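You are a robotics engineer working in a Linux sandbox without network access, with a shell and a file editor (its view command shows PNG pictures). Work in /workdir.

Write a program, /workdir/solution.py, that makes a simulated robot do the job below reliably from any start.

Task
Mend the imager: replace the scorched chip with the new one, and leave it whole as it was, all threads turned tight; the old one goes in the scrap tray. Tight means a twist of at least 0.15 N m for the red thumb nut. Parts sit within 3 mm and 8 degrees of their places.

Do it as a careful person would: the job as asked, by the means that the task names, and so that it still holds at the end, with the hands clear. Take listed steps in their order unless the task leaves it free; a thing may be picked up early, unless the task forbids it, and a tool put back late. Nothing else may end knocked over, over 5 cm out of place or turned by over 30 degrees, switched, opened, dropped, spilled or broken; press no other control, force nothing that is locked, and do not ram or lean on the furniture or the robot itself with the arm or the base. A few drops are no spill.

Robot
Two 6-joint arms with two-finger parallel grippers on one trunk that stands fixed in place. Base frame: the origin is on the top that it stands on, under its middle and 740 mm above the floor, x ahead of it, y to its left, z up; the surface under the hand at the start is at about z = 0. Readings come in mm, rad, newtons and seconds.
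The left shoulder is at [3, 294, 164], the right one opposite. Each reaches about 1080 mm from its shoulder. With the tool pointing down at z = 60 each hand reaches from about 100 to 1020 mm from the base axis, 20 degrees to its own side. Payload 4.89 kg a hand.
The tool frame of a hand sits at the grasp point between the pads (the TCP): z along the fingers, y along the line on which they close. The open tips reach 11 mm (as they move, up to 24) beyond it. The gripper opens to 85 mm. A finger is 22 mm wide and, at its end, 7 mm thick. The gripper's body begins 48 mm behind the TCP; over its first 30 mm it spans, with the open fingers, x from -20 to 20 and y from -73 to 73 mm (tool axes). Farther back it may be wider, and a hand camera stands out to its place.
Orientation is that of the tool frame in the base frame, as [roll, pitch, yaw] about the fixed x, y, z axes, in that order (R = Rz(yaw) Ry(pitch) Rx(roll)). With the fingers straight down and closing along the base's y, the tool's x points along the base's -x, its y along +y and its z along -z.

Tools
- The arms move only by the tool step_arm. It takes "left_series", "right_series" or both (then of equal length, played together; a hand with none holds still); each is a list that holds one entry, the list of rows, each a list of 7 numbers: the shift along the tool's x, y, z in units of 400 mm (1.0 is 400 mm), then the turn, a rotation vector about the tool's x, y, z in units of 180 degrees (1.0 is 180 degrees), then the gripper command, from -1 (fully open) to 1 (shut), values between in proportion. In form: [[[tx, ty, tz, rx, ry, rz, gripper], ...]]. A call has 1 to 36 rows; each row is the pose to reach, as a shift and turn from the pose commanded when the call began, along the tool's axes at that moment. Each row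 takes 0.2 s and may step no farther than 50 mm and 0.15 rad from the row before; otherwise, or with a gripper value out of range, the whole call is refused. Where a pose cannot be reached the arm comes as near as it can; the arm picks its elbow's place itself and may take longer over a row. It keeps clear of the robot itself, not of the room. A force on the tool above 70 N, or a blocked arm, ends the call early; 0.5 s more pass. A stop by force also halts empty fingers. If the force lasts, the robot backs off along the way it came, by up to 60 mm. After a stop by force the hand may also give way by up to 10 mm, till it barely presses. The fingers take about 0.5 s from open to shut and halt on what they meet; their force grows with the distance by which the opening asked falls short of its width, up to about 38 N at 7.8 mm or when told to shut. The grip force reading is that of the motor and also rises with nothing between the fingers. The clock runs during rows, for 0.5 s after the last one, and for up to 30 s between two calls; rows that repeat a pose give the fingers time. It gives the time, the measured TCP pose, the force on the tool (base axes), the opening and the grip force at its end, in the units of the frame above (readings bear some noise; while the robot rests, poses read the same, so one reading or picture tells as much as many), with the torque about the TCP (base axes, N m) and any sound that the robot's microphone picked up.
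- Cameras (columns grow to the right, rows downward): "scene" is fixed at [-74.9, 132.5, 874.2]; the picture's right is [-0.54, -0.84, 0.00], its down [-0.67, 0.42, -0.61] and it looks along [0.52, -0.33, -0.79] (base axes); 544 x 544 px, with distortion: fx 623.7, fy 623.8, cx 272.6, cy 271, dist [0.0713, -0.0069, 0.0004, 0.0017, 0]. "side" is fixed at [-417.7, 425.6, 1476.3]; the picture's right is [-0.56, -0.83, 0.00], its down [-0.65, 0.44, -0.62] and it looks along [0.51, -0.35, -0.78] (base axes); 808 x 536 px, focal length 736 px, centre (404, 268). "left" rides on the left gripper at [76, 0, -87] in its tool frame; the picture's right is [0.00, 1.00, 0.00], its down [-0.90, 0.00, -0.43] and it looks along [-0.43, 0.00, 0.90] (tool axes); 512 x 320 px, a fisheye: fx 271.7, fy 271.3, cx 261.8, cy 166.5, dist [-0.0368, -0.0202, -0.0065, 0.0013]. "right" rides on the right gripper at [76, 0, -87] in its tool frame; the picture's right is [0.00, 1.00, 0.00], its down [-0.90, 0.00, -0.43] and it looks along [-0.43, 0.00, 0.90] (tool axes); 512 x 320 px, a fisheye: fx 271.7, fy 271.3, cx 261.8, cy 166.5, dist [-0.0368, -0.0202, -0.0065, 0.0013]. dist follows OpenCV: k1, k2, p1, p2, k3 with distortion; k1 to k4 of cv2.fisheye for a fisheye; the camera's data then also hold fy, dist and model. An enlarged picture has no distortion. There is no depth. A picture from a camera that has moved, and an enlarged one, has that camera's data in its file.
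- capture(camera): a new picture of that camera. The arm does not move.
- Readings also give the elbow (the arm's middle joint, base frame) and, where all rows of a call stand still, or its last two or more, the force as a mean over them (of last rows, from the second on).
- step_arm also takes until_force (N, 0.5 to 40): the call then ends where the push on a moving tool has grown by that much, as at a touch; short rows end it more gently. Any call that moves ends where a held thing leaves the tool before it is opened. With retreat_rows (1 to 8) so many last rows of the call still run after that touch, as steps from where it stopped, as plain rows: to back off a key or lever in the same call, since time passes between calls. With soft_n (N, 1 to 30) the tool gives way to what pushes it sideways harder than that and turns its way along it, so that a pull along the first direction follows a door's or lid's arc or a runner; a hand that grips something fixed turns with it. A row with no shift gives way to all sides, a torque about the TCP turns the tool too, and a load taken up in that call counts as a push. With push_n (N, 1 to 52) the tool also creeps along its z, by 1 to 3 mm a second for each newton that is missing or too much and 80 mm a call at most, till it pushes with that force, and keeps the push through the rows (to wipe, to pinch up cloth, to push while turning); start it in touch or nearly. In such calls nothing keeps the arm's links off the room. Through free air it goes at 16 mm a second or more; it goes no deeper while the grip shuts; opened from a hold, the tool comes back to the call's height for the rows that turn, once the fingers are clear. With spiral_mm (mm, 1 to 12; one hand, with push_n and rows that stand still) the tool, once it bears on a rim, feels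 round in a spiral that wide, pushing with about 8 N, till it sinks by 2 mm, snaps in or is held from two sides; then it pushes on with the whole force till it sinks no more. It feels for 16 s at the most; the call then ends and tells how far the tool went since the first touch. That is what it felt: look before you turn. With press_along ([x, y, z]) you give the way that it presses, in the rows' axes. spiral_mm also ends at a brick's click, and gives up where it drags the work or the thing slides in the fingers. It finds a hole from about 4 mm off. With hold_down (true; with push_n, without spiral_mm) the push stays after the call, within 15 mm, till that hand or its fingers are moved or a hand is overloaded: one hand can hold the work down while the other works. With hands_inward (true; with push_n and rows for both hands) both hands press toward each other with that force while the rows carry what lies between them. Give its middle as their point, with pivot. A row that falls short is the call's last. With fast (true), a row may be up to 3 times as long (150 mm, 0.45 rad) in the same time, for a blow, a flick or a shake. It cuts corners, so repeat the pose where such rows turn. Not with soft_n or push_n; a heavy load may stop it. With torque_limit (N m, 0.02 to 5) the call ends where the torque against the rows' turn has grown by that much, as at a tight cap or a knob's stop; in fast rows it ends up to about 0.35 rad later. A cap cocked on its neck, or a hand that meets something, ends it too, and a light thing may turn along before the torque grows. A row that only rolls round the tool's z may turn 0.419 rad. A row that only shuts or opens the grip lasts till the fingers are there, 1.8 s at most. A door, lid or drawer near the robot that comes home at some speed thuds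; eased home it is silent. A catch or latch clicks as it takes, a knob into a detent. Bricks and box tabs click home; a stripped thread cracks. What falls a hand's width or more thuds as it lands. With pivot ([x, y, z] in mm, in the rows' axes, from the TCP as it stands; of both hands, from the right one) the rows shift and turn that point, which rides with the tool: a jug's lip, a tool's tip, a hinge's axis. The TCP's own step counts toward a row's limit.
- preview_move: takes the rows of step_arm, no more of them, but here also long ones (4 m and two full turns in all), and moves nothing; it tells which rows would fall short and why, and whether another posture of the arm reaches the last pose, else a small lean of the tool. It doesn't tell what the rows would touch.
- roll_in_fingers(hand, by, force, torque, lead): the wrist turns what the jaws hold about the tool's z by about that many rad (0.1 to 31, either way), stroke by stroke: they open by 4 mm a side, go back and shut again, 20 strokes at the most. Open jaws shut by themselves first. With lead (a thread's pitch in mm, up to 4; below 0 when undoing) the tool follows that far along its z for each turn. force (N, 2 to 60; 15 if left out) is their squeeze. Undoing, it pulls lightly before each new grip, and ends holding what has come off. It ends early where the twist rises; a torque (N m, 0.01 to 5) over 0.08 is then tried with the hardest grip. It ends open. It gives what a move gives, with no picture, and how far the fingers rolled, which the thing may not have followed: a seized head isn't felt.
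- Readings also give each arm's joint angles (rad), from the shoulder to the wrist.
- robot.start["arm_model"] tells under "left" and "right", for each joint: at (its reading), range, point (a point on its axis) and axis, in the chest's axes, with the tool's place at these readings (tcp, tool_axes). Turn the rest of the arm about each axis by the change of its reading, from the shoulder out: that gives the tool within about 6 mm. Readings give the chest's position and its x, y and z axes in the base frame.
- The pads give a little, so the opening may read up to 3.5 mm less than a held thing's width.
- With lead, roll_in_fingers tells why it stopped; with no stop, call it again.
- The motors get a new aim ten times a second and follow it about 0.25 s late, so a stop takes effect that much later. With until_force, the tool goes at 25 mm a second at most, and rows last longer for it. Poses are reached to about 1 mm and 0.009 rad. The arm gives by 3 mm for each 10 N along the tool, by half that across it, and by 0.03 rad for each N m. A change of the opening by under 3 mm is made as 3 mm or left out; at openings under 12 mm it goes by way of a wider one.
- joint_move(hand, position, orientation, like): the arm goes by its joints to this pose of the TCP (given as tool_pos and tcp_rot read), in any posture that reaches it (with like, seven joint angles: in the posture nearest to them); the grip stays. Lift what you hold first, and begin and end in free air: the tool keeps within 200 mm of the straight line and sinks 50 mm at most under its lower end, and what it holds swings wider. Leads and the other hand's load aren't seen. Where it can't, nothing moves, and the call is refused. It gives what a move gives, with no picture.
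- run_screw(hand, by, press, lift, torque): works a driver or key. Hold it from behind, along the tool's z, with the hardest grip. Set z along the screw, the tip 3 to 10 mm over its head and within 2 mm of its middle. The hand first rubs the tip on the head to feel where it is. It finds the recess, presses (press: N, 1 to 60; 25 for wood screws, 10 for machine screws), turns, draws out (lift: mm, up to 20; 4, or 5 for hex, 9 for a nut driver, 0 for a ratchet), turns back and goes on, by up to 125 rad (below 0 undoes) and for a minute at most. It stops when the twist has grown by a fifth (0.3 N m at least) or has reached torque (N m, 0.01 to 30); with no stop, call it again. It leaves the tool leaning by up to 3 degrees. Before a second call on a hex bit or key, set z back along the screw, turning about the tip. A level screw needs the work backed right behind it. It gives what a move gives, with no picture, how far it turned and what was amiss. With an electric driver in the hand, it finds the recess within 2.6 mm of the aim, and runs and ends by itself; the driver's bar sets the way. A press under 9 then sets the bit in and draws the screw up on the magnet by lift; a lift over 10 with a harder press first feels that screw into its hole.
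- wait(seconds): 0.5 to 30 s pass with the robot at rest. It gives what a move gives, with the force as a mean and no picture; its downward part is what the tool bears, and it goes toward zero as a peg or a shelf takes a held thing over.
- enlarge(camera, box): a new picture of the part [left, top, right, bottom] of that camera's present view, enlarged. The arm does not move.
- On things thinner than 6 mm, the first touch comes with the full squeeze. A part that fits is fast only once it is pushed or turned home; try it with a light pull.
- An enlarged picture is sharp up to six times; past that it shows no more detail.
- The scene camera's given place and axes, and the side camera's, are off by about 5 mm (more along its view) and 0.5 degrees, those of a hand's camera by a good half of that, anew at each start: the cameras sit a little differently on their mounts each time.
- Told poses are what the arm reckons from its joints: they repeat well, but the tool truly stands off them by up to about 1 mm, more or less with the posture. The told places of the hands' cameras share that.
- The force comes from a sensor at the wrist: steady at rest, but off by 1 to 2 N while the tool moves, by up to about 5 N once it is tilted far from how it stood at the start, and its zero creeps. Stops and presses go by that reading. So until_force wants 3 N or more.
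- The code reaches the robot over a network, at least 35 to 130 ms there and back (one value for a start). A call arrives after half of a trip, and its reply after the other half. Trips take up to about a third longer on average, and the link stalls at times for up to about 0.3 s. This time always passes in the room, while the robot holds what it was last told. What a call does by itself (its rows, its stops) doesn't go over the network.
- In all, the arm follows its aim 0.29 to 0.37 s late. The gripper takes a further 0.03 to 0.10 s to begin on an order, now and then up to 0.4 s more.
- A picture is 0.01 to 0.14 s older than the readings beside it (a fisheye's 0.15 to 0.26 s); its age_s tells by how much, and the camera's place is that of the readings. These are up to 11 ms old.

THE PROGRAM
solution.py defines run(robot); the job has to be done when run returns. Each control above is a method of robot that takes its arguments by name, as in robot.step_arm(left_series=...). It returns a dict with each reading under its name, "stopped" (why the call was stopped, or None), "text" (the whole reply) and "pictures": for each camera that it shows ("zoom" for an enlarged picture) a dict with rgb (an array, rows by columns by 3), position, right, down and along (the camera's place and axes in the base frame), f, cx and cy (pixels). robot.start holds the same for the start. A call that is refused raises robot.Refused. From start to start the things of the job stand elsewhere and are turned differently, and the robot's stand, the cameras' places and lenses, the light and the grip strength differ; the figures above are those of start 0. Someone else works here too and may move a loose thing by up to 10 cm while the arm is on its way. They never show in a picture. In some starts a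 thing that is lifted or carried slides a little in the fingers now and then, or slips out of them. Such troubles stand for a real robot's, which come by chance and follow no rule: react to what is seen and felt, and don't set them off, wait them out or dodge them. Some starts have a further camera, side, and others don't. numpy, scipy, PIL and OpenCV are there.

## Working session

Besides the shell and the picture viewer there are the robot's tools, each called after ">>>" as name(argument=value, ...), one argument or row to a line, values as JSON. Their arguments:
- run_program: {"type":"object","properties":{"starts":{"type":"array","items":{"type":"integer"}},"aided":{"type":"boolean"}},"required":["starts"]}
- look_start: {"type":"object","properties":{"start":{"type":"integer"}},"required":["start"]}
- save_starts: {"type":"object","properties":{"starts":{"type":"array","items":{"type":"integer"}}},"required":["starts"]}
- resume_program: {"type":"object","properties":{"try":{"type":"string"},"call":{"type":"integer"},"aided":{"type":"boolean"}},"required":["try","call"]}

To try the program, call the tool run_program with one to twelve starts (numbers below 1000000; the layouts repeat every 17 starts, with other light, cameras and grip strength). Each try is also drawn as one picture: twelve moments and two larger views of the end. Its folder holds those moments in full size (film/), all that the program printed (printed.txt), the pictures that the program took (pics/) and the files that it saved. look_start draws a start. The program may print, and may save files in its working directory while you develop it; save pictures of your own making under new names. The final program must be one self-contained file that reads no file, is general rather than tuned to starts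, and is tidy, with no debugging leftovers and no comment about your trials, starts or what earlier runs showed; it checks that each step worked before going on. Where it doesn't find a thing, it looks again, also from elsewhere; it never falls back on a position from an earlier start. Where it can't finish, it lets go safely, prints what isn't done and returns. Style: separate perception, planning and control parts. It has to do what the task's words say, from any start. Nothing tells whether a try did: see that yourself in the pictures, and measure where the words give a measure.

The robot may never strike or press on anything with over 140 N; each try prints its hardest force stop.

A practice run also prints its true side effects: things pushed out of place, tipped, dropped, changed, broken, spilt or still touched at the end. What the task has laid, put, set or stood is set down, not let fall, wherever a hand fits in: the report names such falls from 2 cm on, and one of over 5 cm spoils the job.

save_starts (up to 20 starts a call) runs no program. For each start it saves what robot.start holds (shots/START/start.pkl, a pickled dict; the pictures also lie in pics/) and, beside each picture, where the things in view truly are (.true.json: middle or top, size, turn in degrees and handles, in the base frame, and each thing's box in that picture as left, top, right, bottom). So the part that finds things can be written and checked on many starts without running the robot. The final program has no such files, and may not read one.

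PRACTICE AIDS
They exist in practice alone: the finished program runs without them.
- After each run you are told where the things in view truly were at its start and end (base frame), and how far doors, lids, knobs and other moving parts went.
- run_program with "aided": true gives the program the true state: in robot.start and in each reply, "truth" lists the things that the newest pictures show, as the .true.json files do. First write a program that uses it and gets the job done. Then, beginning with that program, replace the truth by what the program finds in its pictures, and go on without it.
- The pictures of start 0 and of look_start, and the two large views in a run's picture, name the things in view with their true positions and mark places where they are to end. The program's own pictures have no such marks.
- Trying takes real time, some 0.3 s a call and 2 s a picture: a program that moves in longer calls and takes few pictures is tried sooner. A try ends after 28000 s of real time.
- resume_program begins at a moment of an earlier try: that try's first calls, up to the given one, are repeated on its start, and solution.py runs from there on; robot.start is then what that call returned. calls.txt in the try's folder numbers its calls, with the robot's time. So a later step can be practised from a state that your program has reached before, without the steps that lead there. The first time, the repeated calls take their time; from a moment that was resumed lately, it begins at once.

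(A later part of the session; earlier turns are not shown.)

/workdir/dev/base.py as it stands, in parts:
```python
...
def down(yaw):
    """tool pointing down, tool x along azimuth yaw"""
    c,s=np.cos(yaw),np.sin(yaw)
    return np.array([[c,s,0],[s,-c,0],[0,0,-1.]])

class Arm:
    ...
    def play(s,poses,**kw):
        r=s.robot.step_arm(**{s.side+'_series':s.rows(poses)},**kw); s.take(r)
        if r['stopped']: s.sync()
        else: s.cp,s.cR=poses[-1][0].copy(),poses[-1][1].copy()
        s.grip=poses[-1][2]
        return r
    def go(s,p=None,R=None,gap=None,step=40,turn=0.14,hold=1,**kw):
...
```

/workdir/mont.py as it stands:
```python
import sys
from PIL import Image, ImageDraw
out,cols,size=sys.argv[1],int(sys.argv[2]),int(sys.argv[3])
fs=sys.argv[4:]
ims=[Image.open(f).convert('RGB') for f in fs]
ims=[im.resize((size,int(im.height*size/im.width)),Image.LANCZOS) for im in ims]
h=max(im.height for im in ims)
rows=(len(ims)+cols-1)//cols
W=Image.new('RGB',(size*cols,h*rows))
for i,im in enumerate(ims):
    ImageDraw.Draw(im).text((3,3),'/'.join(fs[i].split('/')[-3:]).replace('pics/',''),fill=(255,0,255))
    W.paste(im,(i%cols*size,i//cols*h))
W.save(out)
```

```bash
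cd /workdir; sed -e 's/right_joint angles[^|]*|//; s/right_elbow[^|]*|//; s/right_//g; s/right joints allow[^|]*//' runs/003_start0/printed.txt; ls runs/003_start0/pics | grep zoom.png
```

```text
== touch 85 stopped: stopped in row 14 (right hand): the force on the tool changed by as much as was asked; the commanded pose now lies on the row's line, as far along as the tool got
   clock: 8.1 | tool_pos: [439.2, -179.9, 10.9] | tcp_rot: [-3.138, 0.0, 3.14] | wrist_force: [0.2, -0.5, 0.5] | torque: [0.07, 0.02, 0.01] | finger_gap: 85.1 | finger_force: 0.0 |   | stopped in row 14 (right hand): the force on the tool changed by as much as was asked; the commanded pose now lies on the row's line, as far along as the tool got
== wait stopped: None
   clock: 9.2 | tool_pos: [439.1, -179.9, 10.9] | tcp_rot: [-3.138, 0.002, 3.14] | wrist_force: [0.2, -0.5, 0.0] | mean force: [0.12, -0.53, 0.16] | torque: [0.07, 0.02, 0.01] | finger_gap: 85.1 | finger_force: 0.1 |  elbow: [160.3, -386.0, 575.9]
== touch 56 stopped: stopped in row 10 (right hand): the force on the tool changed by as much as was asked; the commanded pose now lies on the row's line, as far along as the tool got
   clock: 13.3 | tool_pos: [439.8, -180.4, 19.7] | tcp_rot: [-3.138, 0.0, 3.14] | wrist_force: [-0.1, -0.6, 0.9] | torque: [0.06, 0.0, 0.01] | finger_gap: 56.2 | finger_force: 0.0 |   | stopped in row 10 (right hand): the force on the tool changed by as much as was asked; the commanded pose now lies on the row's line, as far along as the tool got
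== wait stopped: None
   clock: 14.4 | tool_pos: [439.8, -180.4, 19.7] | tcp_rot: [-3.138, 0.0, 3.14] | wrist_force: [-0.2, -0.4, 0.8] | mean force: [-0.09, -0.45, 0.74] | torque: [0.03, 0.01, 0.01] | finger_gap: 56.2 | finger_force: 0.1 |  elbow: [151.9, -388.1, 578.0]
== touch 34 stopped: stopped in row 8 (right hand): the force on the tool changed by as much as was asked; the commanded pose now lies on the row's line, as far along as the tool got
   clock: 18.1 | tool_pos: [440.2, -179.6, 23.2] | tcp_rot: [-3.138, 0.0, 3.14] | wrist_force: [0.3, -0.4, 0.8] | torque: [0.07, 0.02, 0.01] | finger_gap: 33.8 | finger_force: 0.0 |   | stopped in row 8 (right hand): the force on the tool changed by as much as was asked; the commanded pose now lies on the row's line, as far along as the tool got
== wait stopped: None
   clock: 19.2 | tool_pos: [440.2, -179.6, 23.2] | tcp_rot: [-3.138, 0.0, 3.14] | wrist_force: [0.2, -0.6, 0.3] | mean force: [0.16, -0.53, 0.47] | torque: [0.08, 0.01, 0.01] | finger_gap: 33.8 | finger_force: 0.0 |  elbow: [148.9, -389.1, 577.9]
== touch 20 stopped: stopped in row 8 (right hand): the force on the tool changed by as much as was asked; the commanded pose now lies on the row's line, as far along as the tool got
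   clock: 22.9 | tool_pos: [440.2, -180.0, 24.2] | tcp_rot: [-3.138, 0.0, 3.14] | wrist_force: [0.3, -0.2, 0.9] | torque: [0.03, 0.02, 0.01] | finger_gap: 20.1 | finger_force: 0.0 |   | stopped in row 8 (right hand): the force on the tool changed by as much as was asked; the commanded pose now lies on the row's line, as far along as the tool got
== wait stopped: None
   clock: 24.0 | tool_pos: [440.2, -180.0, 24.2] | tcp_rot: [-3.138, 0.0, 3.14] | wrist_force: [0.3, -0.4, 0.7] | mean force: [0.3, -0.36, 0.77] | torque: [0.05, 0.03, 0.01] | finger_gap: 20.1 | finger_force: 0.0 |  elbow: [148.0, -389.0, 579.1]
== touch 0 stopped: stopped in row 8 (right hand): the force on the tool changed by as much as was asked; the commanded pose now lies on the row's line, as far along as the tool got
   clock: 27.6 | tool_pos: [440.1, -180.3, 24.0] | tcp_rot: [-3.138, 0.0, 3.14] | wrist_force: [0.0, -0.3, 0.3] | torque: [0.05, -0.03, 0.01] | finger_gap: 0.0 | finger_force: 30.6 |   | stopped in row 8 (right hand): the force on the tool changed by as much as was asked; the commanded pose now lies on the row's line, as far along as the tool got
== wait stopped: None
   clock: 28.7 | tool_pos: [440.1, -180.3, 24.0] | tcp_rot: [-3.138, 0.0, 3.14] | wrist_force: [-0.1, -0.7, 0.0] | mean force: [-0.14, -0.42, 0.3] | torque: [0.08, -0.02, 0.02] | finger_gap: 0.0 | finger_force: 30.6 |  elbow: [148.1, -388.7, 578.9]
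== at nut stopped: None
   clock: 34.9 | tool_pos: [342.1, -63.8, 130.1] | tcp_rot: [-3.14, -0.006, 1.576] | wrist_force: [0.2, -0.3, 0.5] | torque: [0.03, 0.02, 0.02] | finger_gap: 39.9 | finger_force: 0.1 |   
      T red thumb nut [342.0, -63.0, 101.0] -90.0 0 [85.0, 117.0]
      T red thumb nut [342.0, -137.0, 101.0] -90.0 0 [85.0, 117.0]
== roll stopped: None
   clock: 60.3 | tool_pos: [342.2, -63.4, 131.3] | tcp_rot: [3.137, 0.005, -1.576] | wrist_force: [0.3, -0.4, 0.0] | mean force: [0.23, -0.51, 0.1] | torque: [0.05, 0.03, -0.01] | finger_gap: 35.0 | finger_force: 0.0 |   fingers rolled: -6.283 | strokes: 3
      T red thumb nut [342.0, -63.0, 102.0] -91.0 0 [86.0, 118.0]
      T red thumb nut [342.0, -137.0, 101.0] -90.0 0 [85.0, 117.0]
== roll stopped: None
   clock: 94.1 | tool_pos: [342.3, -63.5, 132.1] | tcp_rot: [3.13, 0.007, -1.578] | wrist_force: [0.3, -0.7, -0.3] | mean force: [0.3, -0.76, -0.19] | torque: [0.09, 0.05, -0.01] | finger_gap: 35.0 | finger_force: 0.1 |   fingers rolled: -6.283 | strokes: 4
      T red thumb nut [342.0, -63.0, 103.0] -92.0 0 [87.0, 119.0]
      T red thumb nut [342.0, -137.0, 101.0] -90.0 0 [85.0, 117.0]
== roll stopped: None
   clock: 128.4 | tool_pos: [342.6, -63.6, 132.6] | tcp_rot: [3.119, 0.01, -1.578] | wrist_force: [0.5, -0.6, -0.5] | mean force: [0.47, -0.52, -0.53] | torque: [0.07, 0.07, -0.01] | finger_gap: 35.0 | finger_force: 0.1 |   fingers rolled: -6.283 | strokes: 4
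      T red thumb nut [342.0, -63.0, 103.0] -93.0 0 [87.0, 119.0]
      T red thumb nut [342.0, -137.0, 101.0] -90.0 0 [85.0, 117.0]
== roll stopped: None
   clock: 164.1 | tool_pos: [342.7, -64.0, 133.8] | tcp_rot: [3.11, 0.012, -1.576] | wrist_force: [0.3, -0.6, -0.2] | mean force: [0.35, -0.41, -0.2] | torque: [0.08, 0.04, -0.02] | finger_gap: 35.0 | finger_force: 0.1 |   fingers rolled: -6.283 | strokes: 4
      T red thumb nut [342.0, -63.0, 104.0] -94.0 0 [88.0, 120.0]
      T red thumb nut [342.0, -137.0, 101.0] -90.0 0 [85.0, 117.0]
025_zoom.png
028_zoom.png
031_zoom.png
034_zoom.png
037_zoom.png
```

```bash
cd /workdir; cat > dev/util.py <<'E'
def tr(r,names=('nut',)):
    for t in r.get('truth',[]):
        if any(n in t['name'] for n in names): print('      T',t['name'],t.get('centre'),t.get('yaw'),t.get('tilt'),t.get('foot_top_z'))
def say(tag,r,s='right'):
    print('==',tag,'t',r['clock'],'p',r[s+'_tool_pos'],'r',r[s+'_tcp_rot'],'F',r.get(s+'_mean force',r[s+'_wrist_force']),'T',r[s+'_torque'],'gap',r[s+'_finger_gap'],r[s+'_finger_force'],'q7',r[s+'_joint angles'][6],'|',(r['stopped'] or '')[:110], r.get('sound',''))
def G(gap): return float(np.clip(1-2*gap/85,-1,1))
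def stroke(a,p,y0,y1,dz,gap,hold=1,**kw):
    n=int(np.ceil(abs(y1-y0)/0.4))
    poses=[(np.array(p)+[0,0,dz*i/n],down(y0+(y1-y0)*i/n),G(gap)) for i in range(1,n+1)]
    return a.play(poses+[poses[-1]]*hold,**kw)
E
cat > dev/e3.py <<'E'
def run(robot):
    a=Arm(robot,'right')
    a.go([342,-63,170],down(np.pi),gap=40)
    yc=np.pi+0.6
    p=np.array([342,-63,130.])
    stroke(a,a.cp,np.pi,yc-2.6,0,40)
    r=a.go(p); say('at nut',r)
    for i in range(20):
        r=a.go(gap=0,hold=2); say('grip',r)
        r=stroke(a,p,yc-2.6,yc+2.6,0.66,0,hold=2); say('turn',r); p=p+[0,0,0.66]
        r=a.go(p+[0,0,1.5],hold=3); say('pull',r); tr(r)
        if r['right_mean force'][2]>-2: break
        a.go(p,gap=36,hold=2)
        r=stroke(a,p,yc+2.6,yc-2.6,0,36)
        if i%3==0: r=robot.enlarge(camera='right',box=[160,120,360,320]); tr(r)
    r=a.go(p+[0,0,40],until_force=5,step=5); say('lift',r)
    r=robot.enlarge(camera='right',box=[160,120,360,320]); tr(r)
    r=robot.enlarge(camera='scene',box=[210,280,310,380]); tr(r)
E
cat dev/base.py dev/util.py dev/e3.py > solution.py
```

```text
(no output)
```

>>> run_program(
  starts=[0],
  aided=true,
)

```text
start 0: the program ran to its end; ended at 97 s after 47 calls; force stops 0; side effects: imager nut0 is still touched; picture: runs/004_start0/film.png
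truly, at the start (base frame, mm): new chip middle [271.0, -152.0, 9.0], turned 52.0 degrees; chip driver board middle [342.0, -100.0, 76.0], turned -90.0 degrees; backing plate middle [342.0, -100.0, 76.0], turned -90.0 degrees; finned chip cooler middle [342.0, -100.0, 90.0], turned -90.0 degrees; red thumb nut middle [342.0, -63.0, 101.0], turned -90.0 degrees; red thumb nut middle [342.0, -137.0, 101.0], turned -90.0 degrees; scrap tray top [400.0, -335.0, 4.0], turned -90.0 degrees; imager leaflet middle [643.0, -51.0, 133.0], turned -82.0 degrees; scrap tray middle [400.0, -335.0, 13.0], turned -90.0 degrees; chip carrier middle [275.0, -315.0, 6.0], turned -90.0 degrees
truly, at the end (base frame, mm): new chip middle [271.0, -152.0, 9.0], turned 52.0 degrees; chip driver board middle [342.0, -100.0, 76.0], turned -89.0 degrees; backing plate middle [342.0, -100.0, 76.0], turned -89.0 degrees; finned chip cooler middle [342.0, -100.0, 90.0], turned -89.0 degrees; red thumb nut middle [341.0, -62.0, 146.0], turned 100.0 degrees; red thumb nut middle [342.0, -137.0, 101.0], turned -90.0 degrees; scrap tray top [400.0, -335.0, 4.0], turned -90.0 degrees; imager leaflet middle [643.0, -51.0, 133.0], turned -82.0 degrees; chip carrier middle [275.0, -315.0, 6.0], turned -90.0 degrees; scrap tray middle [400.0, -335.0, 13.0], turned -90.0 degrees
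, 0.0, 0.061] F [0.23, -1.0, -0.11] T [0.06, 0.01, 0.01] gap 21.3 37.9 q7 -2.597 |  
== pull t 59.5 p [341.8, -63.6, 133.6] r [3.137, 0.0, 0.059] F [0.57, -0.34, -3.23] T [0.07, 0.03, 0.02] gap 21.3 37.9 q7 -2.597 |  
      T red thumb nut [342.0, -63.0, 104.0] -64.0 0 [88.0, 120.0]
      T red thumb nut [342.0, -137.0, 101.0] -90.0 0 [85.0, 117.0]
== grip t 65.9 p [342.2, -63.2, 133.6] r [3.138, -0.002, 1.138] F [2.01, -1.65, 0.39] T [0.05, -0.06, -0.01] gap 22.8 37.5 q7 2.609 |  
== turn t 69.9 p [342.6, -63.7, 134.5] r [3.138, 0.0, 0.062] F [2.71, -1.81, -0.03] T [-0.06, -0.13, -0.03] gap 22.8 37.6 q7 -2.601 |  
== pull t 71.5 p [342.6, -63.7, 134.5] r [3.138, 0.0, 0.062] F [3.32, -1.75, -2.64] T [-0.06, -0.13, -0.03] gap 22.8 38.3 q7 -2.602 |  
      T red thumb nut [342.0, -63.0, 105.0] -125.0 0 [89.0, 121.0]
      T red thumb nut [342.0, -137.0, 101.0] -90.0 0 [85.0, 117.0]
== grip t 77.8 p [342.3, -63.1, 134.0] r [3.138, -0.002, 1.138] F [1.81, -1.5, 0.07] T [0.07, -0.05, 0.01] gap 22.4 37.7 q7 2.608 |  
== turn t 81.5 p [342.0, -63.4, 135.0] r [3.136, -0.002, 0.063] F [2.78, -2.97, -0.2] T [0.0, 0.03, -0.02] gap 21.3 37.5 q7 -2.599 |  
== pull t 83.0 p [342.0, -63.4, 135.0] r [3.136, -0.002, 0.063] F [3.65, -2.26, -2.78] T [0.06, 0.02, -0.02] gap 21.3 38.1 q7 -2.599 |  
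      T red thumb nut [342.0, -63.0, 105.0] 161.0 0 [89.0, 122.0]
      T red thumb nut [342.0, -137.0, 101.0] -90.0 0 [85.0, 117.0]
      T red thumb nut [342.0, -63.0, 105.0] 161.0 0 [89.0, 121.0]
      T red thumb nut [342.0, -137.0, 101.0] -90.0 0 [85.0, 117.0]
== grip t 89.5 p [342.1, -63.3, 135.3] r [3.138, 0.002, 1.14] F [1.94, -1.53, 0.14] T [0.08, -0.05, 0.0] gap 22.8 38.1 q7 2.606 |  
== turn t 93.2 p [342.2, -63.6, 135.3] r [3.142, 0.002, 0.061] F [1.61, -1.27, -0.19] T [0.04, 0.01, 0.0] gap 22.8 37.8 q7 -2.602 |  
== pull t 94.7 p [342.0, -63.6, 136.9] r [3.142, 0.004, 0.061] F [1.92, -1.49, -0.93] T [0.09, 0.0, -0.01] gap 22.8 37.8 q7 -2.601 |  
      T red thumb nut [342.0, -63.0, 107.0] 100.0 0 [91.0, 123.0]
      T red thumb nut [342.0, -137.0, 101.0] -90.0 0 [85.0, 117.0]
== lift t 97.2 p [341.2, -62.9, 175.7] r [3.142, 0.004, 0.061] F [0.5, -0.4, -0.6] T [0.06, 0.08, -0.01] gap 22.8 37.6 q7 -2.601 |  
      T red thumb nut [341.0, -62.0, 146.0] 100.0 0 [130.0, 162.0]
      T red thumb nut [342.0, -137.0, 101.0] -90.0 0 [85.0, 117.0]
      T red thumb nut [341.0, -62.0, 146.0] 100.0 0 [130.0, 162.0]
      T red thumb nut [342.0, -137.0, 101.0] -90.0 0 [85.0, 117.0]
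```

```bash
cd /workdir; cat runs/004_start0/printed.txt; ls runs/004_start0/pics | grep zoom.png
```

```text
== at nut t 6.2 p [341.6, -62.9, 129.6] r [-3.141, 0.0, 1.141] F [-0.1, -0.6, 0.1] T [0.08, -0.02, 0.02] gap 39.9 0.0 q7 2.604 |  
== grip t 7.7 p [342.0, -63.2, 130.1] r [3.14, 0.0, 1.141] F [1.93, -1.61, 0.48] T [-0.03, -0.15, 0.08] gap 21.3 37.8 q7 2.602 |  
== turn t 11.4 p [342.3, -63.5, 130.6] r [3.138, 0.0, 0.059] F [2.66, -2.07, -0.02] T [-0.02, -0.14, -0.01] gap 21.3 37.4 q7 -2.597 |  
== pull t 13.0 p [342.3, -63.5, 130.6] r [3.136, -0.002, 0.063] F [3.14, -1.99, -2.84] T [0.07, -0.06, -0.01] gap 21.3 37.7 q7 -2.601 |  
      T red thumb nut [342.0, -63.0, 102.0] -153.0 0 [86.0, 118.0]
      T red thumb nut [342.0, -137.0, 101.0] -90.0 0 [85.0, 117.0]
      T red thumb nut [342.0, -63.0, 102.0] -153.0 0 [86.0, 118.0]
      T red thumb nut [342.0, -137.0, 101.0] -90.0 0 [85.0, 117.0]
== grip t 19.5 p [342.4, -63.2, 130.4] r [3.138, 0.002, 1.143] F [1.93, -1.62, 0.19] T [0.05, -0.02, 0.0] gap 22.8 37.7 q7 2.604 |  
== turn t 23.2 p [342.5, -63.4, 131.1] r [3.138, -0.002, 0.063] F [2.81, -2.44, -0.18] T [0.12, 0.0, -0.02] gap 22.8 37.3 q7 -2.601 |  
== pull t 24.7 p [342.4, -63.4, 131.1] r [3.14, -0.003, 0.063] F [3.11, -2.61, -3.11] T [0.14, -0.09, -0.02] gap 22.8 38.0 q7 -2.601 |  
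      T red thumb nut [342.0, -63.0, 102.0] 146.0 0 [86.0, 118.0]
      T red thumb nut [342.0, -137.0, 101.0] -90.0 0 [85.0, 117.0]
== grip t 31.1 p [342.4, -63.1, 131.5] r [3.136, 0.0, 1.142] F [1.92, -1.65, 0.56] T [0.08, -0.05, 0.01] gap 22.4 37.6 q7 2.604 |  
== turn t 34.8 p [341.8, -63.4, 131.8] r [3.138, 0.0, 0.056] F [-0.14, -1.33, 0.13] T [0.05, 0.0, 0.02] gap 21.3 37.5 q7 -2.594 |  
== pull t 36.3 p [341.8, -63.4, 131.8] r [3.138, 0.0, 0.056] F [0.3, -0.47, -3.07] T [0.05, -0.01, 0.02] gap 21.3 37.4 q7 -2.594 |  
      T red thumb nut [342.0, -63.0, 103.0] 71.0 0 [87.0, 119.0]
      T red thumb nut [342.0, -137.0, 101.0] -90.0 0 [85.0, 117.0]
== grip t 42.6 p [342.2, -63.3, 132.1] r [3.14, -0.002, 1.14] F [0.97, -0.83, 0.41] T [0.06, -0.04, 0.0] gap 22.8 37.4 q7 2.606 |  
== turn t 46.3 p [342.4, -63.5, 132.7] r [3.138, 0.0, 0.06] F [3.03, -1.88, -0.07] T [-0.03, -0.15, -0.02] gap 22.8 37.7 q7 -2.597 |  
== pull t 47.8 p [342.4, -63.5, 132.7] r [3.136, 0.002, 0.06] F [4.03, -1.28, -2.68] T [-0.07, -0.13, -0.02] gap 22.8 37.2 q7 -2.597 |  
      T red thumb nut [342.0, -63.0, 104.0] 10.0 0 [88.0, 120.0]
      T red thumb nut [342.0, -137.0, 101.0] -90.0 0 [85.0, 117.0]
      T red thumb nut [342.0, -63.0, 104.0] 10.0 0 [88.0, 120.0]
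      T red thumb nut [342.0, -137.0, 101.0] -90.0 0 [85.0, 117.0]
== grip t 54.3 p [342.4, -63.0, 133.0] r [3.138, -0.002, 1.143] F [2.22, -1.5, 0.22] T [0.02, -0.05, 0.01] gap 22.4 38.0 q7 2.602 |  
== turn t 58.0 p [341.8, -63.6, 133.6] r [3.137, 0.0, 0.061] F [0.23, -1.0, -0.11] T [0.06, 0.01, 0.01] gap 21.3 37.9 q7 -2.597 |  
== pull t 59.5 p [341.8, -63.6, 133.6] r [3.137, 0.0, 0.059] F [0.57, -0.34, -3.23] T [0.07, 0.03, 0.02] gap 21.3 37.9 q7 -2.597 |  
      T red thumb nut [342.0, -63.0, 104.0] -64.0 0 [88.0, 120.0]
      T red thumb nut [342.0, -137.0, 101.0] -90.0 0 [85.0, 117.0]
== grip t 65.9 p [342.2, -63.2, 133.6] r [3.138, -0.002, 1.138] F [2.01, -1.65, 0.39] T [0.05, -0.06, -0.01] gap 22.8 37.5 q7 2.609 |  
== turn t 69.9 p [342.6, -63.7, 134.5] r [3.138, 0.0, 0.062] F [2.71, -1.81, -0.03] T [-0.06, -0.13, -0.03] gap 22.8 37.6 q7 -2.601 |  
== pull t 71.5 p [342.6, -63.7, 134.5] r [3.138, 0.0, 0.062] F [3.32, -1.75, -2.64] T [-0.06, -0.13, -0.03] gap 22.8 38.3 q7 -2.602 |  
      T red thumb nut [342.0, -63.0, 105.0] -125.0 0 [89.0, 121.0]
      T red thumb nut [342.0, -137.0, 101.0] -90.0 0 [85.0, 117.0]
== grip t 77.8 p [342.3, -63.1, 134.0] r [3.138, -0.002, 1.138] F [1.81, -1.5, 0.07] T [0.07, -0.05, 0.01] gap 22.4 37.7 q7 2.608 |  
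== turn t 81.5 p [342.0, -63.4, 135.0] r [3.136, -0.002, 0.063] F [2.78, -2.97, -0.2] T [0.0, 0.03, -0.02] gap 21.3 37.5 q7 -2.599 |  
== pull t 83.0 p [342.0, -63.4, 135.0] r [3.136, -0.002, 0.063] F [3.65, -2.26, -2.78] T [0.06, 0.02, -0.02] gap 21.3 38.1 q7 -2.599 |  
      T red thumb nut [342.0, -63.0, 105.0] 161.0 0 [89.0, 122.0]
      T red thumb nut [342.0, -137.0, 101.0] -90.0 0 [85.0, 117.0]
      T red thumb nut [342.0, -63.0, 105.0] 161.0 0 [89.0, 121.0]
      T red thumb nut [342.0, -137.0, 101.0] -90.0 0 [85.0, 117.0]
== grip t 89.5 p [342.1, -63.3, 135.3] r [3.138, 0.002, 1.14] F [1.94, -1.53, 0.14] T [0.08, -0.05, 0.0] gap 22.8 38.1 q7 2.606 |  
== turn t 93.2 p [342.2, -63.6, 135.3] r [3.142, 0.002, 0.061] F [1.61, -1.27, -0.19] T [0.04, 0.01, 0.0] gap 22.8 37.8 q7 -2.602 |  
== pull t 94.7 p [342.0, -63.6, 136.9] r [3.142, 0.004, 0.061] F [1.92, -1.49, -0.93] T [0.09, 0.0, -0.01] gap 22.8 37.8 q7 -2.601 |  
      T red thumb nut [342.0, -63.0, 107.0] 100.0 0 [91.0, 123.0]
      T red thumb nut [342.0, -137.0, 101.0] -90.0 0 [85.0, 117.0]
== lift t 97.2 p [341.2, -62.9, 175.7] r [3.142, 0.004, 0.061] F [0.5, -0.4, -0.6] T [0.06, 0.08, -0.01] gap 22.8 37.6 q7 -2.601 |  
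      T red thumb nut [341.0, -62.0, 146.0] 100.0 0 [130.0, 162.0]
      T red thumb nut [342.0, -137.0, 101.0] -90.0 0 [85.0, 117.0]
      T red thumb nut [341.0, -62.0, 146.0] 100.0 0 [130.0, 162.0]
      T red thumb nut [342.0, -137.0, 101.0] -90.0 0 [85.0, 117.0]
012_zoom.png
034_zoom.png
056_zoom.png
062_zoom.png
063_zoom.png
```

```bash
cd /workdir; P=runs/004_start0/pics; python3 mont.py /tmp/a.png 3 512 $P/012_zoom.png $P/062_zoom.png $P/063_zoom.png; tail -3 runs/004_start0/calls.txt
```

```text
45 97.2 s step_arm
46 97.3 s enlarge
47 97.5 s enlarge
```

View /tmp/a.png

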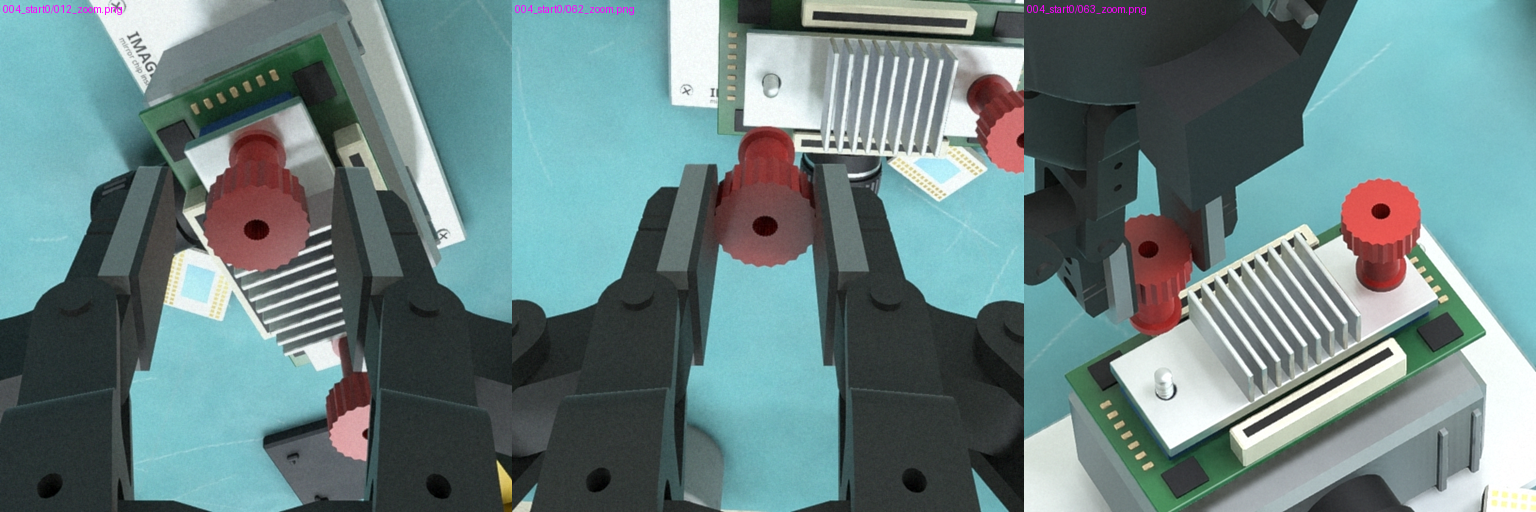

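```bash
cd /workdir; cat >> dev/util.py <<'E'
SNAPS=[]
def snap(robot,a,tag,box=(160,60,360,260),cam=None):
    r=robot.enlarge(camera=cam or a.side,box=list(box)) if box else robot.capture(camera=cam or a.side)
    pic=list(r['pictures'].values())[0]
    SNAPS.append(dict(tag=tag,pic=pic,p=a.p.copy(),R=a.R.copy(),gap=a.gap,truth=r.get('truth')))
    pickle.dump(SNAPS,open('snaps.pkl','wb'))
    cv2.imwrite(f'v_{len(SNAPS)-1:02d}_{tag}.png',pic['rgb'][...,::-1])
    return r
def yaw_of(R): return np.arctan2(R[1,0],R[0,0])
def turn_to(a,p,yaw,gap=None):
    """yaw unwrapped round pi"""
    y0=(yaw_of(a.cR)-0.6)%(2*np.pi)+0.6
    n=int(max(1,np.ceil(abs(yaw-y0)/0.14 if np.linalg.norm(p-a.cp)>1 else abs(yaw-y0)/0.4),np.ceil(np.linalg.norm(p-a.cp)/40)))
    g=a.grip if gap is None else G(gap); p0=a.cp.copy()
    poses=[(p0+(p-p0)*i/n,down(y0+(yaw-y0)*i/n),g) for i in range(1,n+1)]; poses+=[poses[-1]]*2
    while poses: r=a.play(poses[:36]); poses=poses[36:]
    return r
def setdown(a,xy,ztcp,yaw,gap):
    turn_to(a,np.array([*xy,a.cp[2]]),yaw); a.go([*xy,ztcp+6]); r=a.go([*xy,ztcp-6],until_force=4,step=2,hold=0); say('down',r)
    a.go(gap=gap,hold=2); a.go(a.cp+[0,0,60])
def unscrew(a,xy):
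    yc=np.pi+0.6; p=np.array([*xy,130.])
    turn_to(a,np.array([*xy,170.]),yc-2.6,40); a.go(p)
    for i in range(20):
        a.go(gap=0,hold=2); r=stroke(a,p,yc-2.6,yc+2.6,0.66,0,hold=0); p=p+[0,0,0.66]
        if i>=5:
            r=a.go(p+[0,0,2.5],hold=3); say('pull',r)
            if r['right_mean force'][2]>-2.5: break
        a.go(p,gap=36,hold=1); stroke(a,p,yc+2.6,yc-2.6,0,36,hold=0)
    a.go(p+[0,0,30])
E
cat > dev/e4.py <<'E'
def views(robot,a,tag,z,yaws=(np.pi,np.pi/2,3*np.pi/2)):
    for y in yaws:
        turn_to(a,np.array([342,-100,z]),y,85); snap(robot,a,tag)
def run(robot):
    a=Arm(robot,'right'); a.grip=1.
    setdown(a,(450,-20),45,2*np.pi,40); a.go(a.cp+[0,0,70])
    unscrew(a,(342,-137))
    setdown(a,(450,-60),45,2*np.pi,40); a.go(a.cp+[0,0,70])
    views(robot,a,'cooler',150.)
    turn_to(a,np.array([342,-100,150.]),3*np.pi/2,50); a.go([342,-100,108.5]); r=a.go(gap=0,hold=3); say('grip cooler',r)
    r=a.go([342,-100,140],step=4,until_force=10); say('lift',r); r=snap(robot,a,'held_cooler',(130,60,390,320)); tr(r,('cooler',))
    a.go([342,-100,160]); setdown(a,(450,-140),28.5,3*np.pi/2,50); a.go(a.cp+[0,0,70])
    views(robot,a,'plate',130.)
    r=snap(robot,a,'scene',(210,280,310,380),'scene'); tr(r,('',))
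E
cat dev/base.py dev/util.py dev/e4.py > solution.py
```

```text
(no output)
```

>>> resume_program(
  try="004_start0",
  call=45,
  aided=true,
)

```text
start 0: the program ran to its end; ended at 241 s after 74 calls; force stops 0; side effects: none; picture: runs/005_start0/film.png
truly, at the start (base frame, mm): new chip middle [271.0, -152.0, 9.0], turned 52.0 degrees; chip driver board middle [342.0, -100.0, 76.0], turned -90.0 degrees; backing plate middle [342.0, -100.0, 76.0], turned -90.0 degrees; finned chip cooler middle [342.0, -100.0, 90.0], turned -90.0 degrees; red thumb nut middle [342.0, -63.0, 101.0], turned -90.0 degrees; red thumb nut middle [342.0, -137.0, 101.0], turned -90.0 degrees; scrap tray top [400.0, -335.0, 4.0], turned -90.0 degrees; imager leaflet middle [643.0, -51.0, 133.0], turned -82.0 degrees; scrap tray middle [400.0, -335.0, 13.0], turned -90.0 degrees; chip carrier middle [275.0, -315.0, 6.0], turned -90.0 degrees
truly, at the end (base frame, mm): new chip middle [271.0, -152.0, 9.0], turned 52.0 degrees; contact frame middle [342.0, -100.0, 66.0], turned -90.0 degrees; chip driver board middle [342.0, -100.0, 77.0], turned -90.0 degrees; backing plate middle [341.0, -100.0, 76.0], turned -90.0 degrees; finned chip cooler middle [449.0, -141.0, 10.0], turned -90.0 degrees; red thumb nut middle [450.0, 71.0, 10.0], turned 59.0 degrees; red thumb nut middle [450.0, -60.0, 16.0], turned 96.0 degrees; scorched chip middle [342.0, -100.0, 57.0], turned -90.0 degrees; scrap tray top [400.0, -335.0, 4.0], turned -90.0 degrees; chip carrier middle [275.0, -315.0, 6.0], turned -90.0 degrees; imager leaflet middle [643.0, -51.0, 133.0], turned -82.0 degrees; scrap tray middle [400.0, -335.0, 13.0], turned -90.0 degrees
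== down t 102.2 p [450.8, -20.5, 45.6] r [-3.14, 0.002, -0.002] F [0.2, -0.7, 0.2] T [0.1, 0.02, 0.0] gap 22.8 37.8 q7 -2.587 | stopped in row 5 (right hand): the force on the tool changed by as much as was asked; the commanded pose now l 
== pull t 171.9 p [342.0, -137.6, 134.4] r [3.14, -0.009, 0.061] F [4.23, -2.41, -5.48] T [0.17, -0.08, -0.03] gap 22.8 37.3 q7 -2.758 |  
== pull t 182.8 p [342.4, -137.6, 134.9] r [3.14, -0.007, 0.061] F [4.21, -2.29, -5.71] T [0.13, -0.03, -0.03] gap 21.3 37.4 q7 -2.756 |  
== pull t 193.5 p [341.8, -137.4, 138.2] r [3.14, -0.002, 0.056] F [0.95, -1.33, -0.73] T [0.14, 0.02, -0.02] gap 22.8 37.7 q7 -2.752 |  
== down t 199.7 p [449.9, -60.4, 45.6] r [3.14, -0.002, 0.002] F [0.5, -0.8, 0.7] T [0.11, 0.05, 0.0] gap 22.8 37.8 q7 -2.653 | stopped in row 5 (right hand): the force on the tool changed by as much as was asked; the commanded pose now l 
== grip cooler t 219.2 p [341.7, -99.3, 108.5] r [-3.141, -0.001, -1.576] F [0.44, -0.87, 0.09] T [0.1, 0.07, 0.0] gap 33.8 37.4 q7 -1.035 |  
== lift t 221.8 p [341.3, -99.4, 139.8] r [-3.141, 0.0, -1.576] F [0.4, -1.0, -1.3] T [0.13, 0.06, -0.02] gap 33.8 38.0 q7 -1.035 |  
      T finned chip cooler [341.0, -101.0, 121.0] -90.0 0 [111.0, 132.0]
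== down t 228.1 p [449.7, -139.4, 28.1] r [3.14, 0.0, -1.576] F [0.6, -0.8, -0.1] T [0.15, 0.06, -0.01] gap 33.8 37.4 q7 -1.223 | stopped in row 6 (right hand): the force on the tool changed by as much as was asked; the commanded pose now l 
      T new chip [271.0, -152.0, 9.0] 52.0 10 [0.0, 19.0]
      T contact frame [342.0, -100.0, 66.0] -90.0 0 [62.0, 70.0]
      T chip driver board [342.0, -100.0, 77.0] -90.0 0 [70.0, 83.0]
      T backing plate [341.0, -100.0, 76.0] -90.0 0 [72.0, 80.0]
      T finned chip cooler [449.0, -141.0, 10.0] -90.0 0 [0.0, 20.0]
      T red thumb nut [450.0, 71.0, 10.0] 59.0 80 [-8.0, 27.0]
      T red thumb nut [450.0, -60.0, 16.0] 96.0 0 [0.0, 32.0]
      T scorched chip [342.0, -100.0, 57.0] -90.0 0 [52.0, 62.0]
      T scrap tray None -90.0 None None
      T chip carrier [275.0, -315.0, 6.0] -90.0 0 [0.0, 11.0]
      T imager leaflet [643.0, -51.0, 133.0] -82.0 0 [0.0, 265.0]
      T scrap tray [400.0, -335.0, 13.0] -90.0 0 [0.0, 25.0]
```

```bash
cd /workdir; ls runs/005_start0 runs/005_start0/film; P=runs/005_start0; python3 mont.py /tmp/a.png 3 512 $P/v_0[0-7]*.png; tail -3 $P/calls.txt
```

```text
runs/005_start0:
calls.txt
film
film.png
pics
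printed.txt
snaps.pkl
solution.py
v_00_cooler.png
v_01_cooler.png
v_02_cooler.png
v_03_held_cooler.png
v_04_plate.png
v_05_plate.png
v_06_plate.png
v_07_scene.png

runs/005_start0/film:
00_0s.png
01_18s.png
02_35s.png
03_53s.png
04_70s.png
05_88s.png
06_99s.png
07_122s.png
08_151s.png
09_181s.png
10_215s.png
11_241s.png
117 240.7 s step_arm
118 240.8 s enlarge
119 240.9 s enlarge
```

View /tmp/a.png

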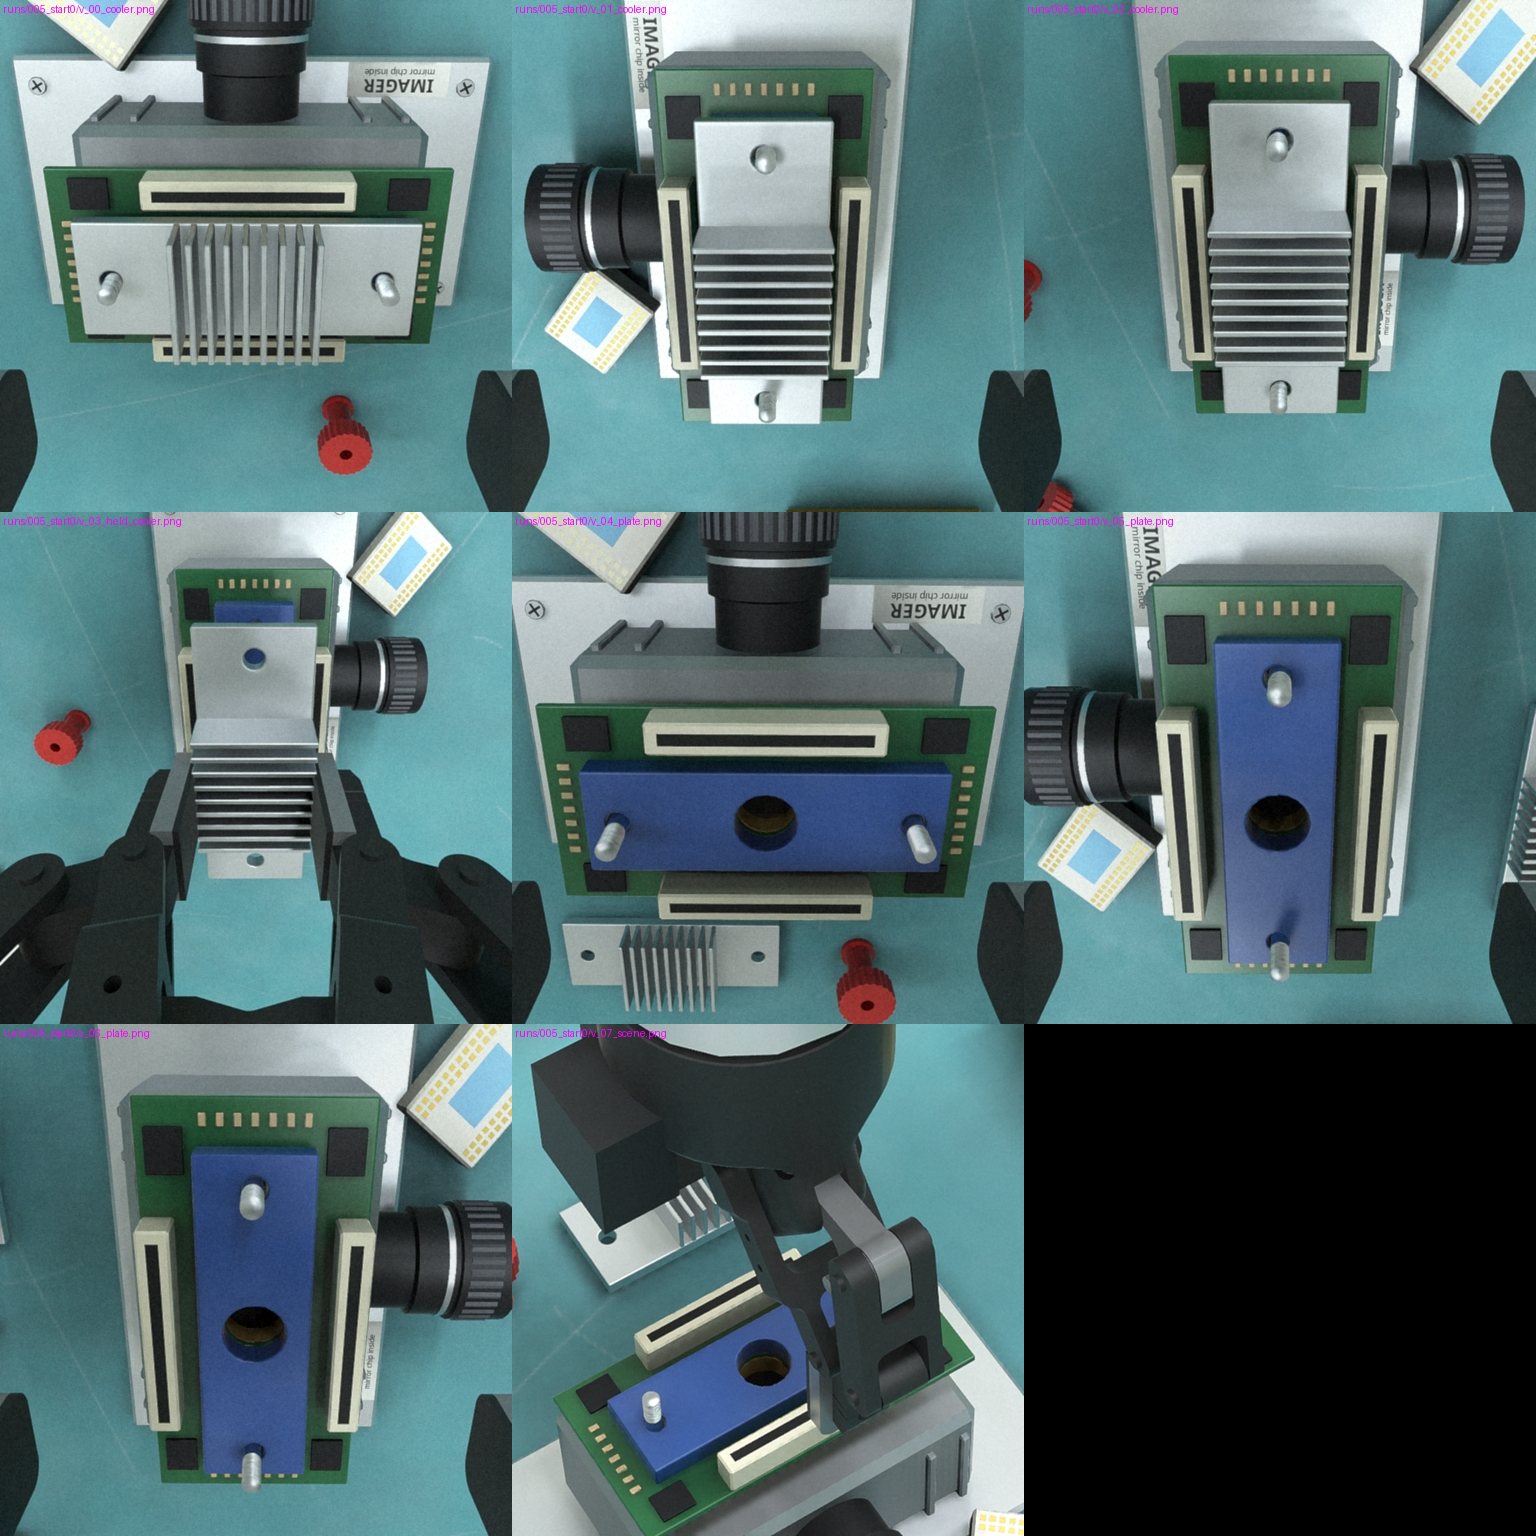

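View /workdir/runs/005_start0/film.png

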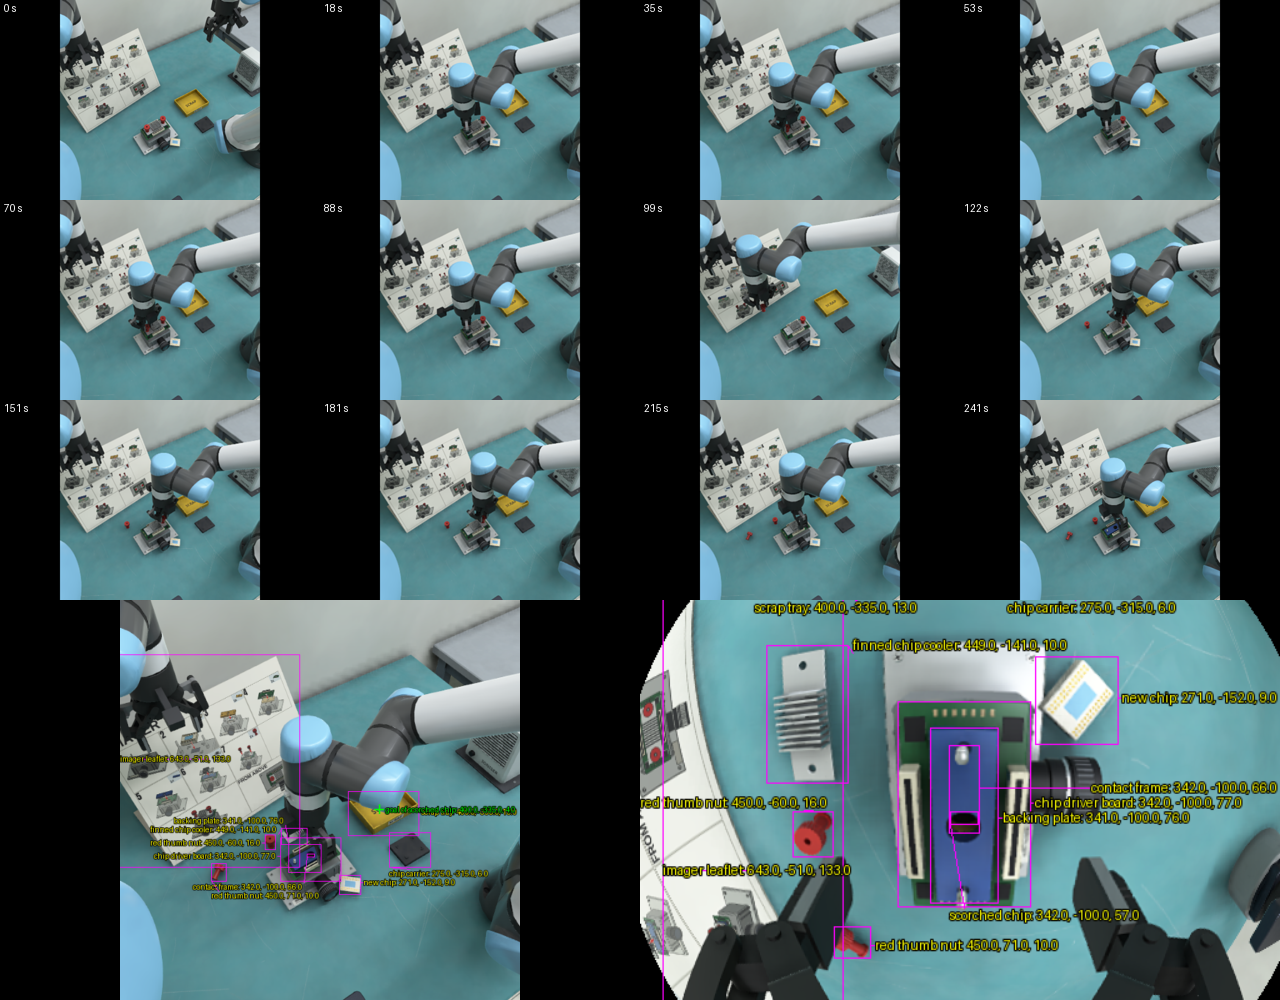

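```bash
cd /workdir; cat > dev/e5.py <<'E'
def views(robot,a,tag,z,yaws=(np.pi,np.pi/2,3*np.pi/2)):
    for y in yaws:
        turn_to(a,np.array([342,-100,z]),y,85); snap(robot,a,tag)
def lift(robot,a,name,xy,z,open_,to,zt):
    turn_to(a,np.array([*xy,150.]),3*np.pi/2,open_); a.go([*xy,z+12]); r=a.go([*xy,z],until_force=5,step=4); say('at '+name,r)
    r=a.go(gap=0,hold=3); say('grip '+name,r)
    r=a.go([*xy,z+45],step=4,until_force=10); r=a.go(hold=3); say('lift',r); r=snap(robot,a,'held_'+name,(130,40,410,320)); tr(r,(name,))
    a.go([*xy,160]); setdown(a,to,zt,3*np.pi/2,open_); a.go(a.cp+[0,0,80]); r=snap(robot,a,'put_'+name); tr(r,(name,))
def run(robot):
    a=Arm(robot,'right')
    lift(robot,a,'plate',(342,-100+43.),99.,40,(500,-100),27)
    views(robot,a,'board',125.)
    lift(robot,a,'board',(342,-100.),92.,72,(330,50),22)
    views(robot,a,'frame',125.)
    lift(robot,a,'frame',(342,-100.),86.5,52,(240,50),24.5)
    views(robot,a,'chip',125.)
    lift(robot,a,'scorched',(342,-100.),79.,48,(400,-335),31)
    views(robot,a,'seat',125.)
    r=snap(robot,a,'scene',(210,280,310,380),'scene'); tr(r,('',))
E
cat dev/base.py dev/util.py dev/e5.py > solution.py
```

```text
(no output)
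```

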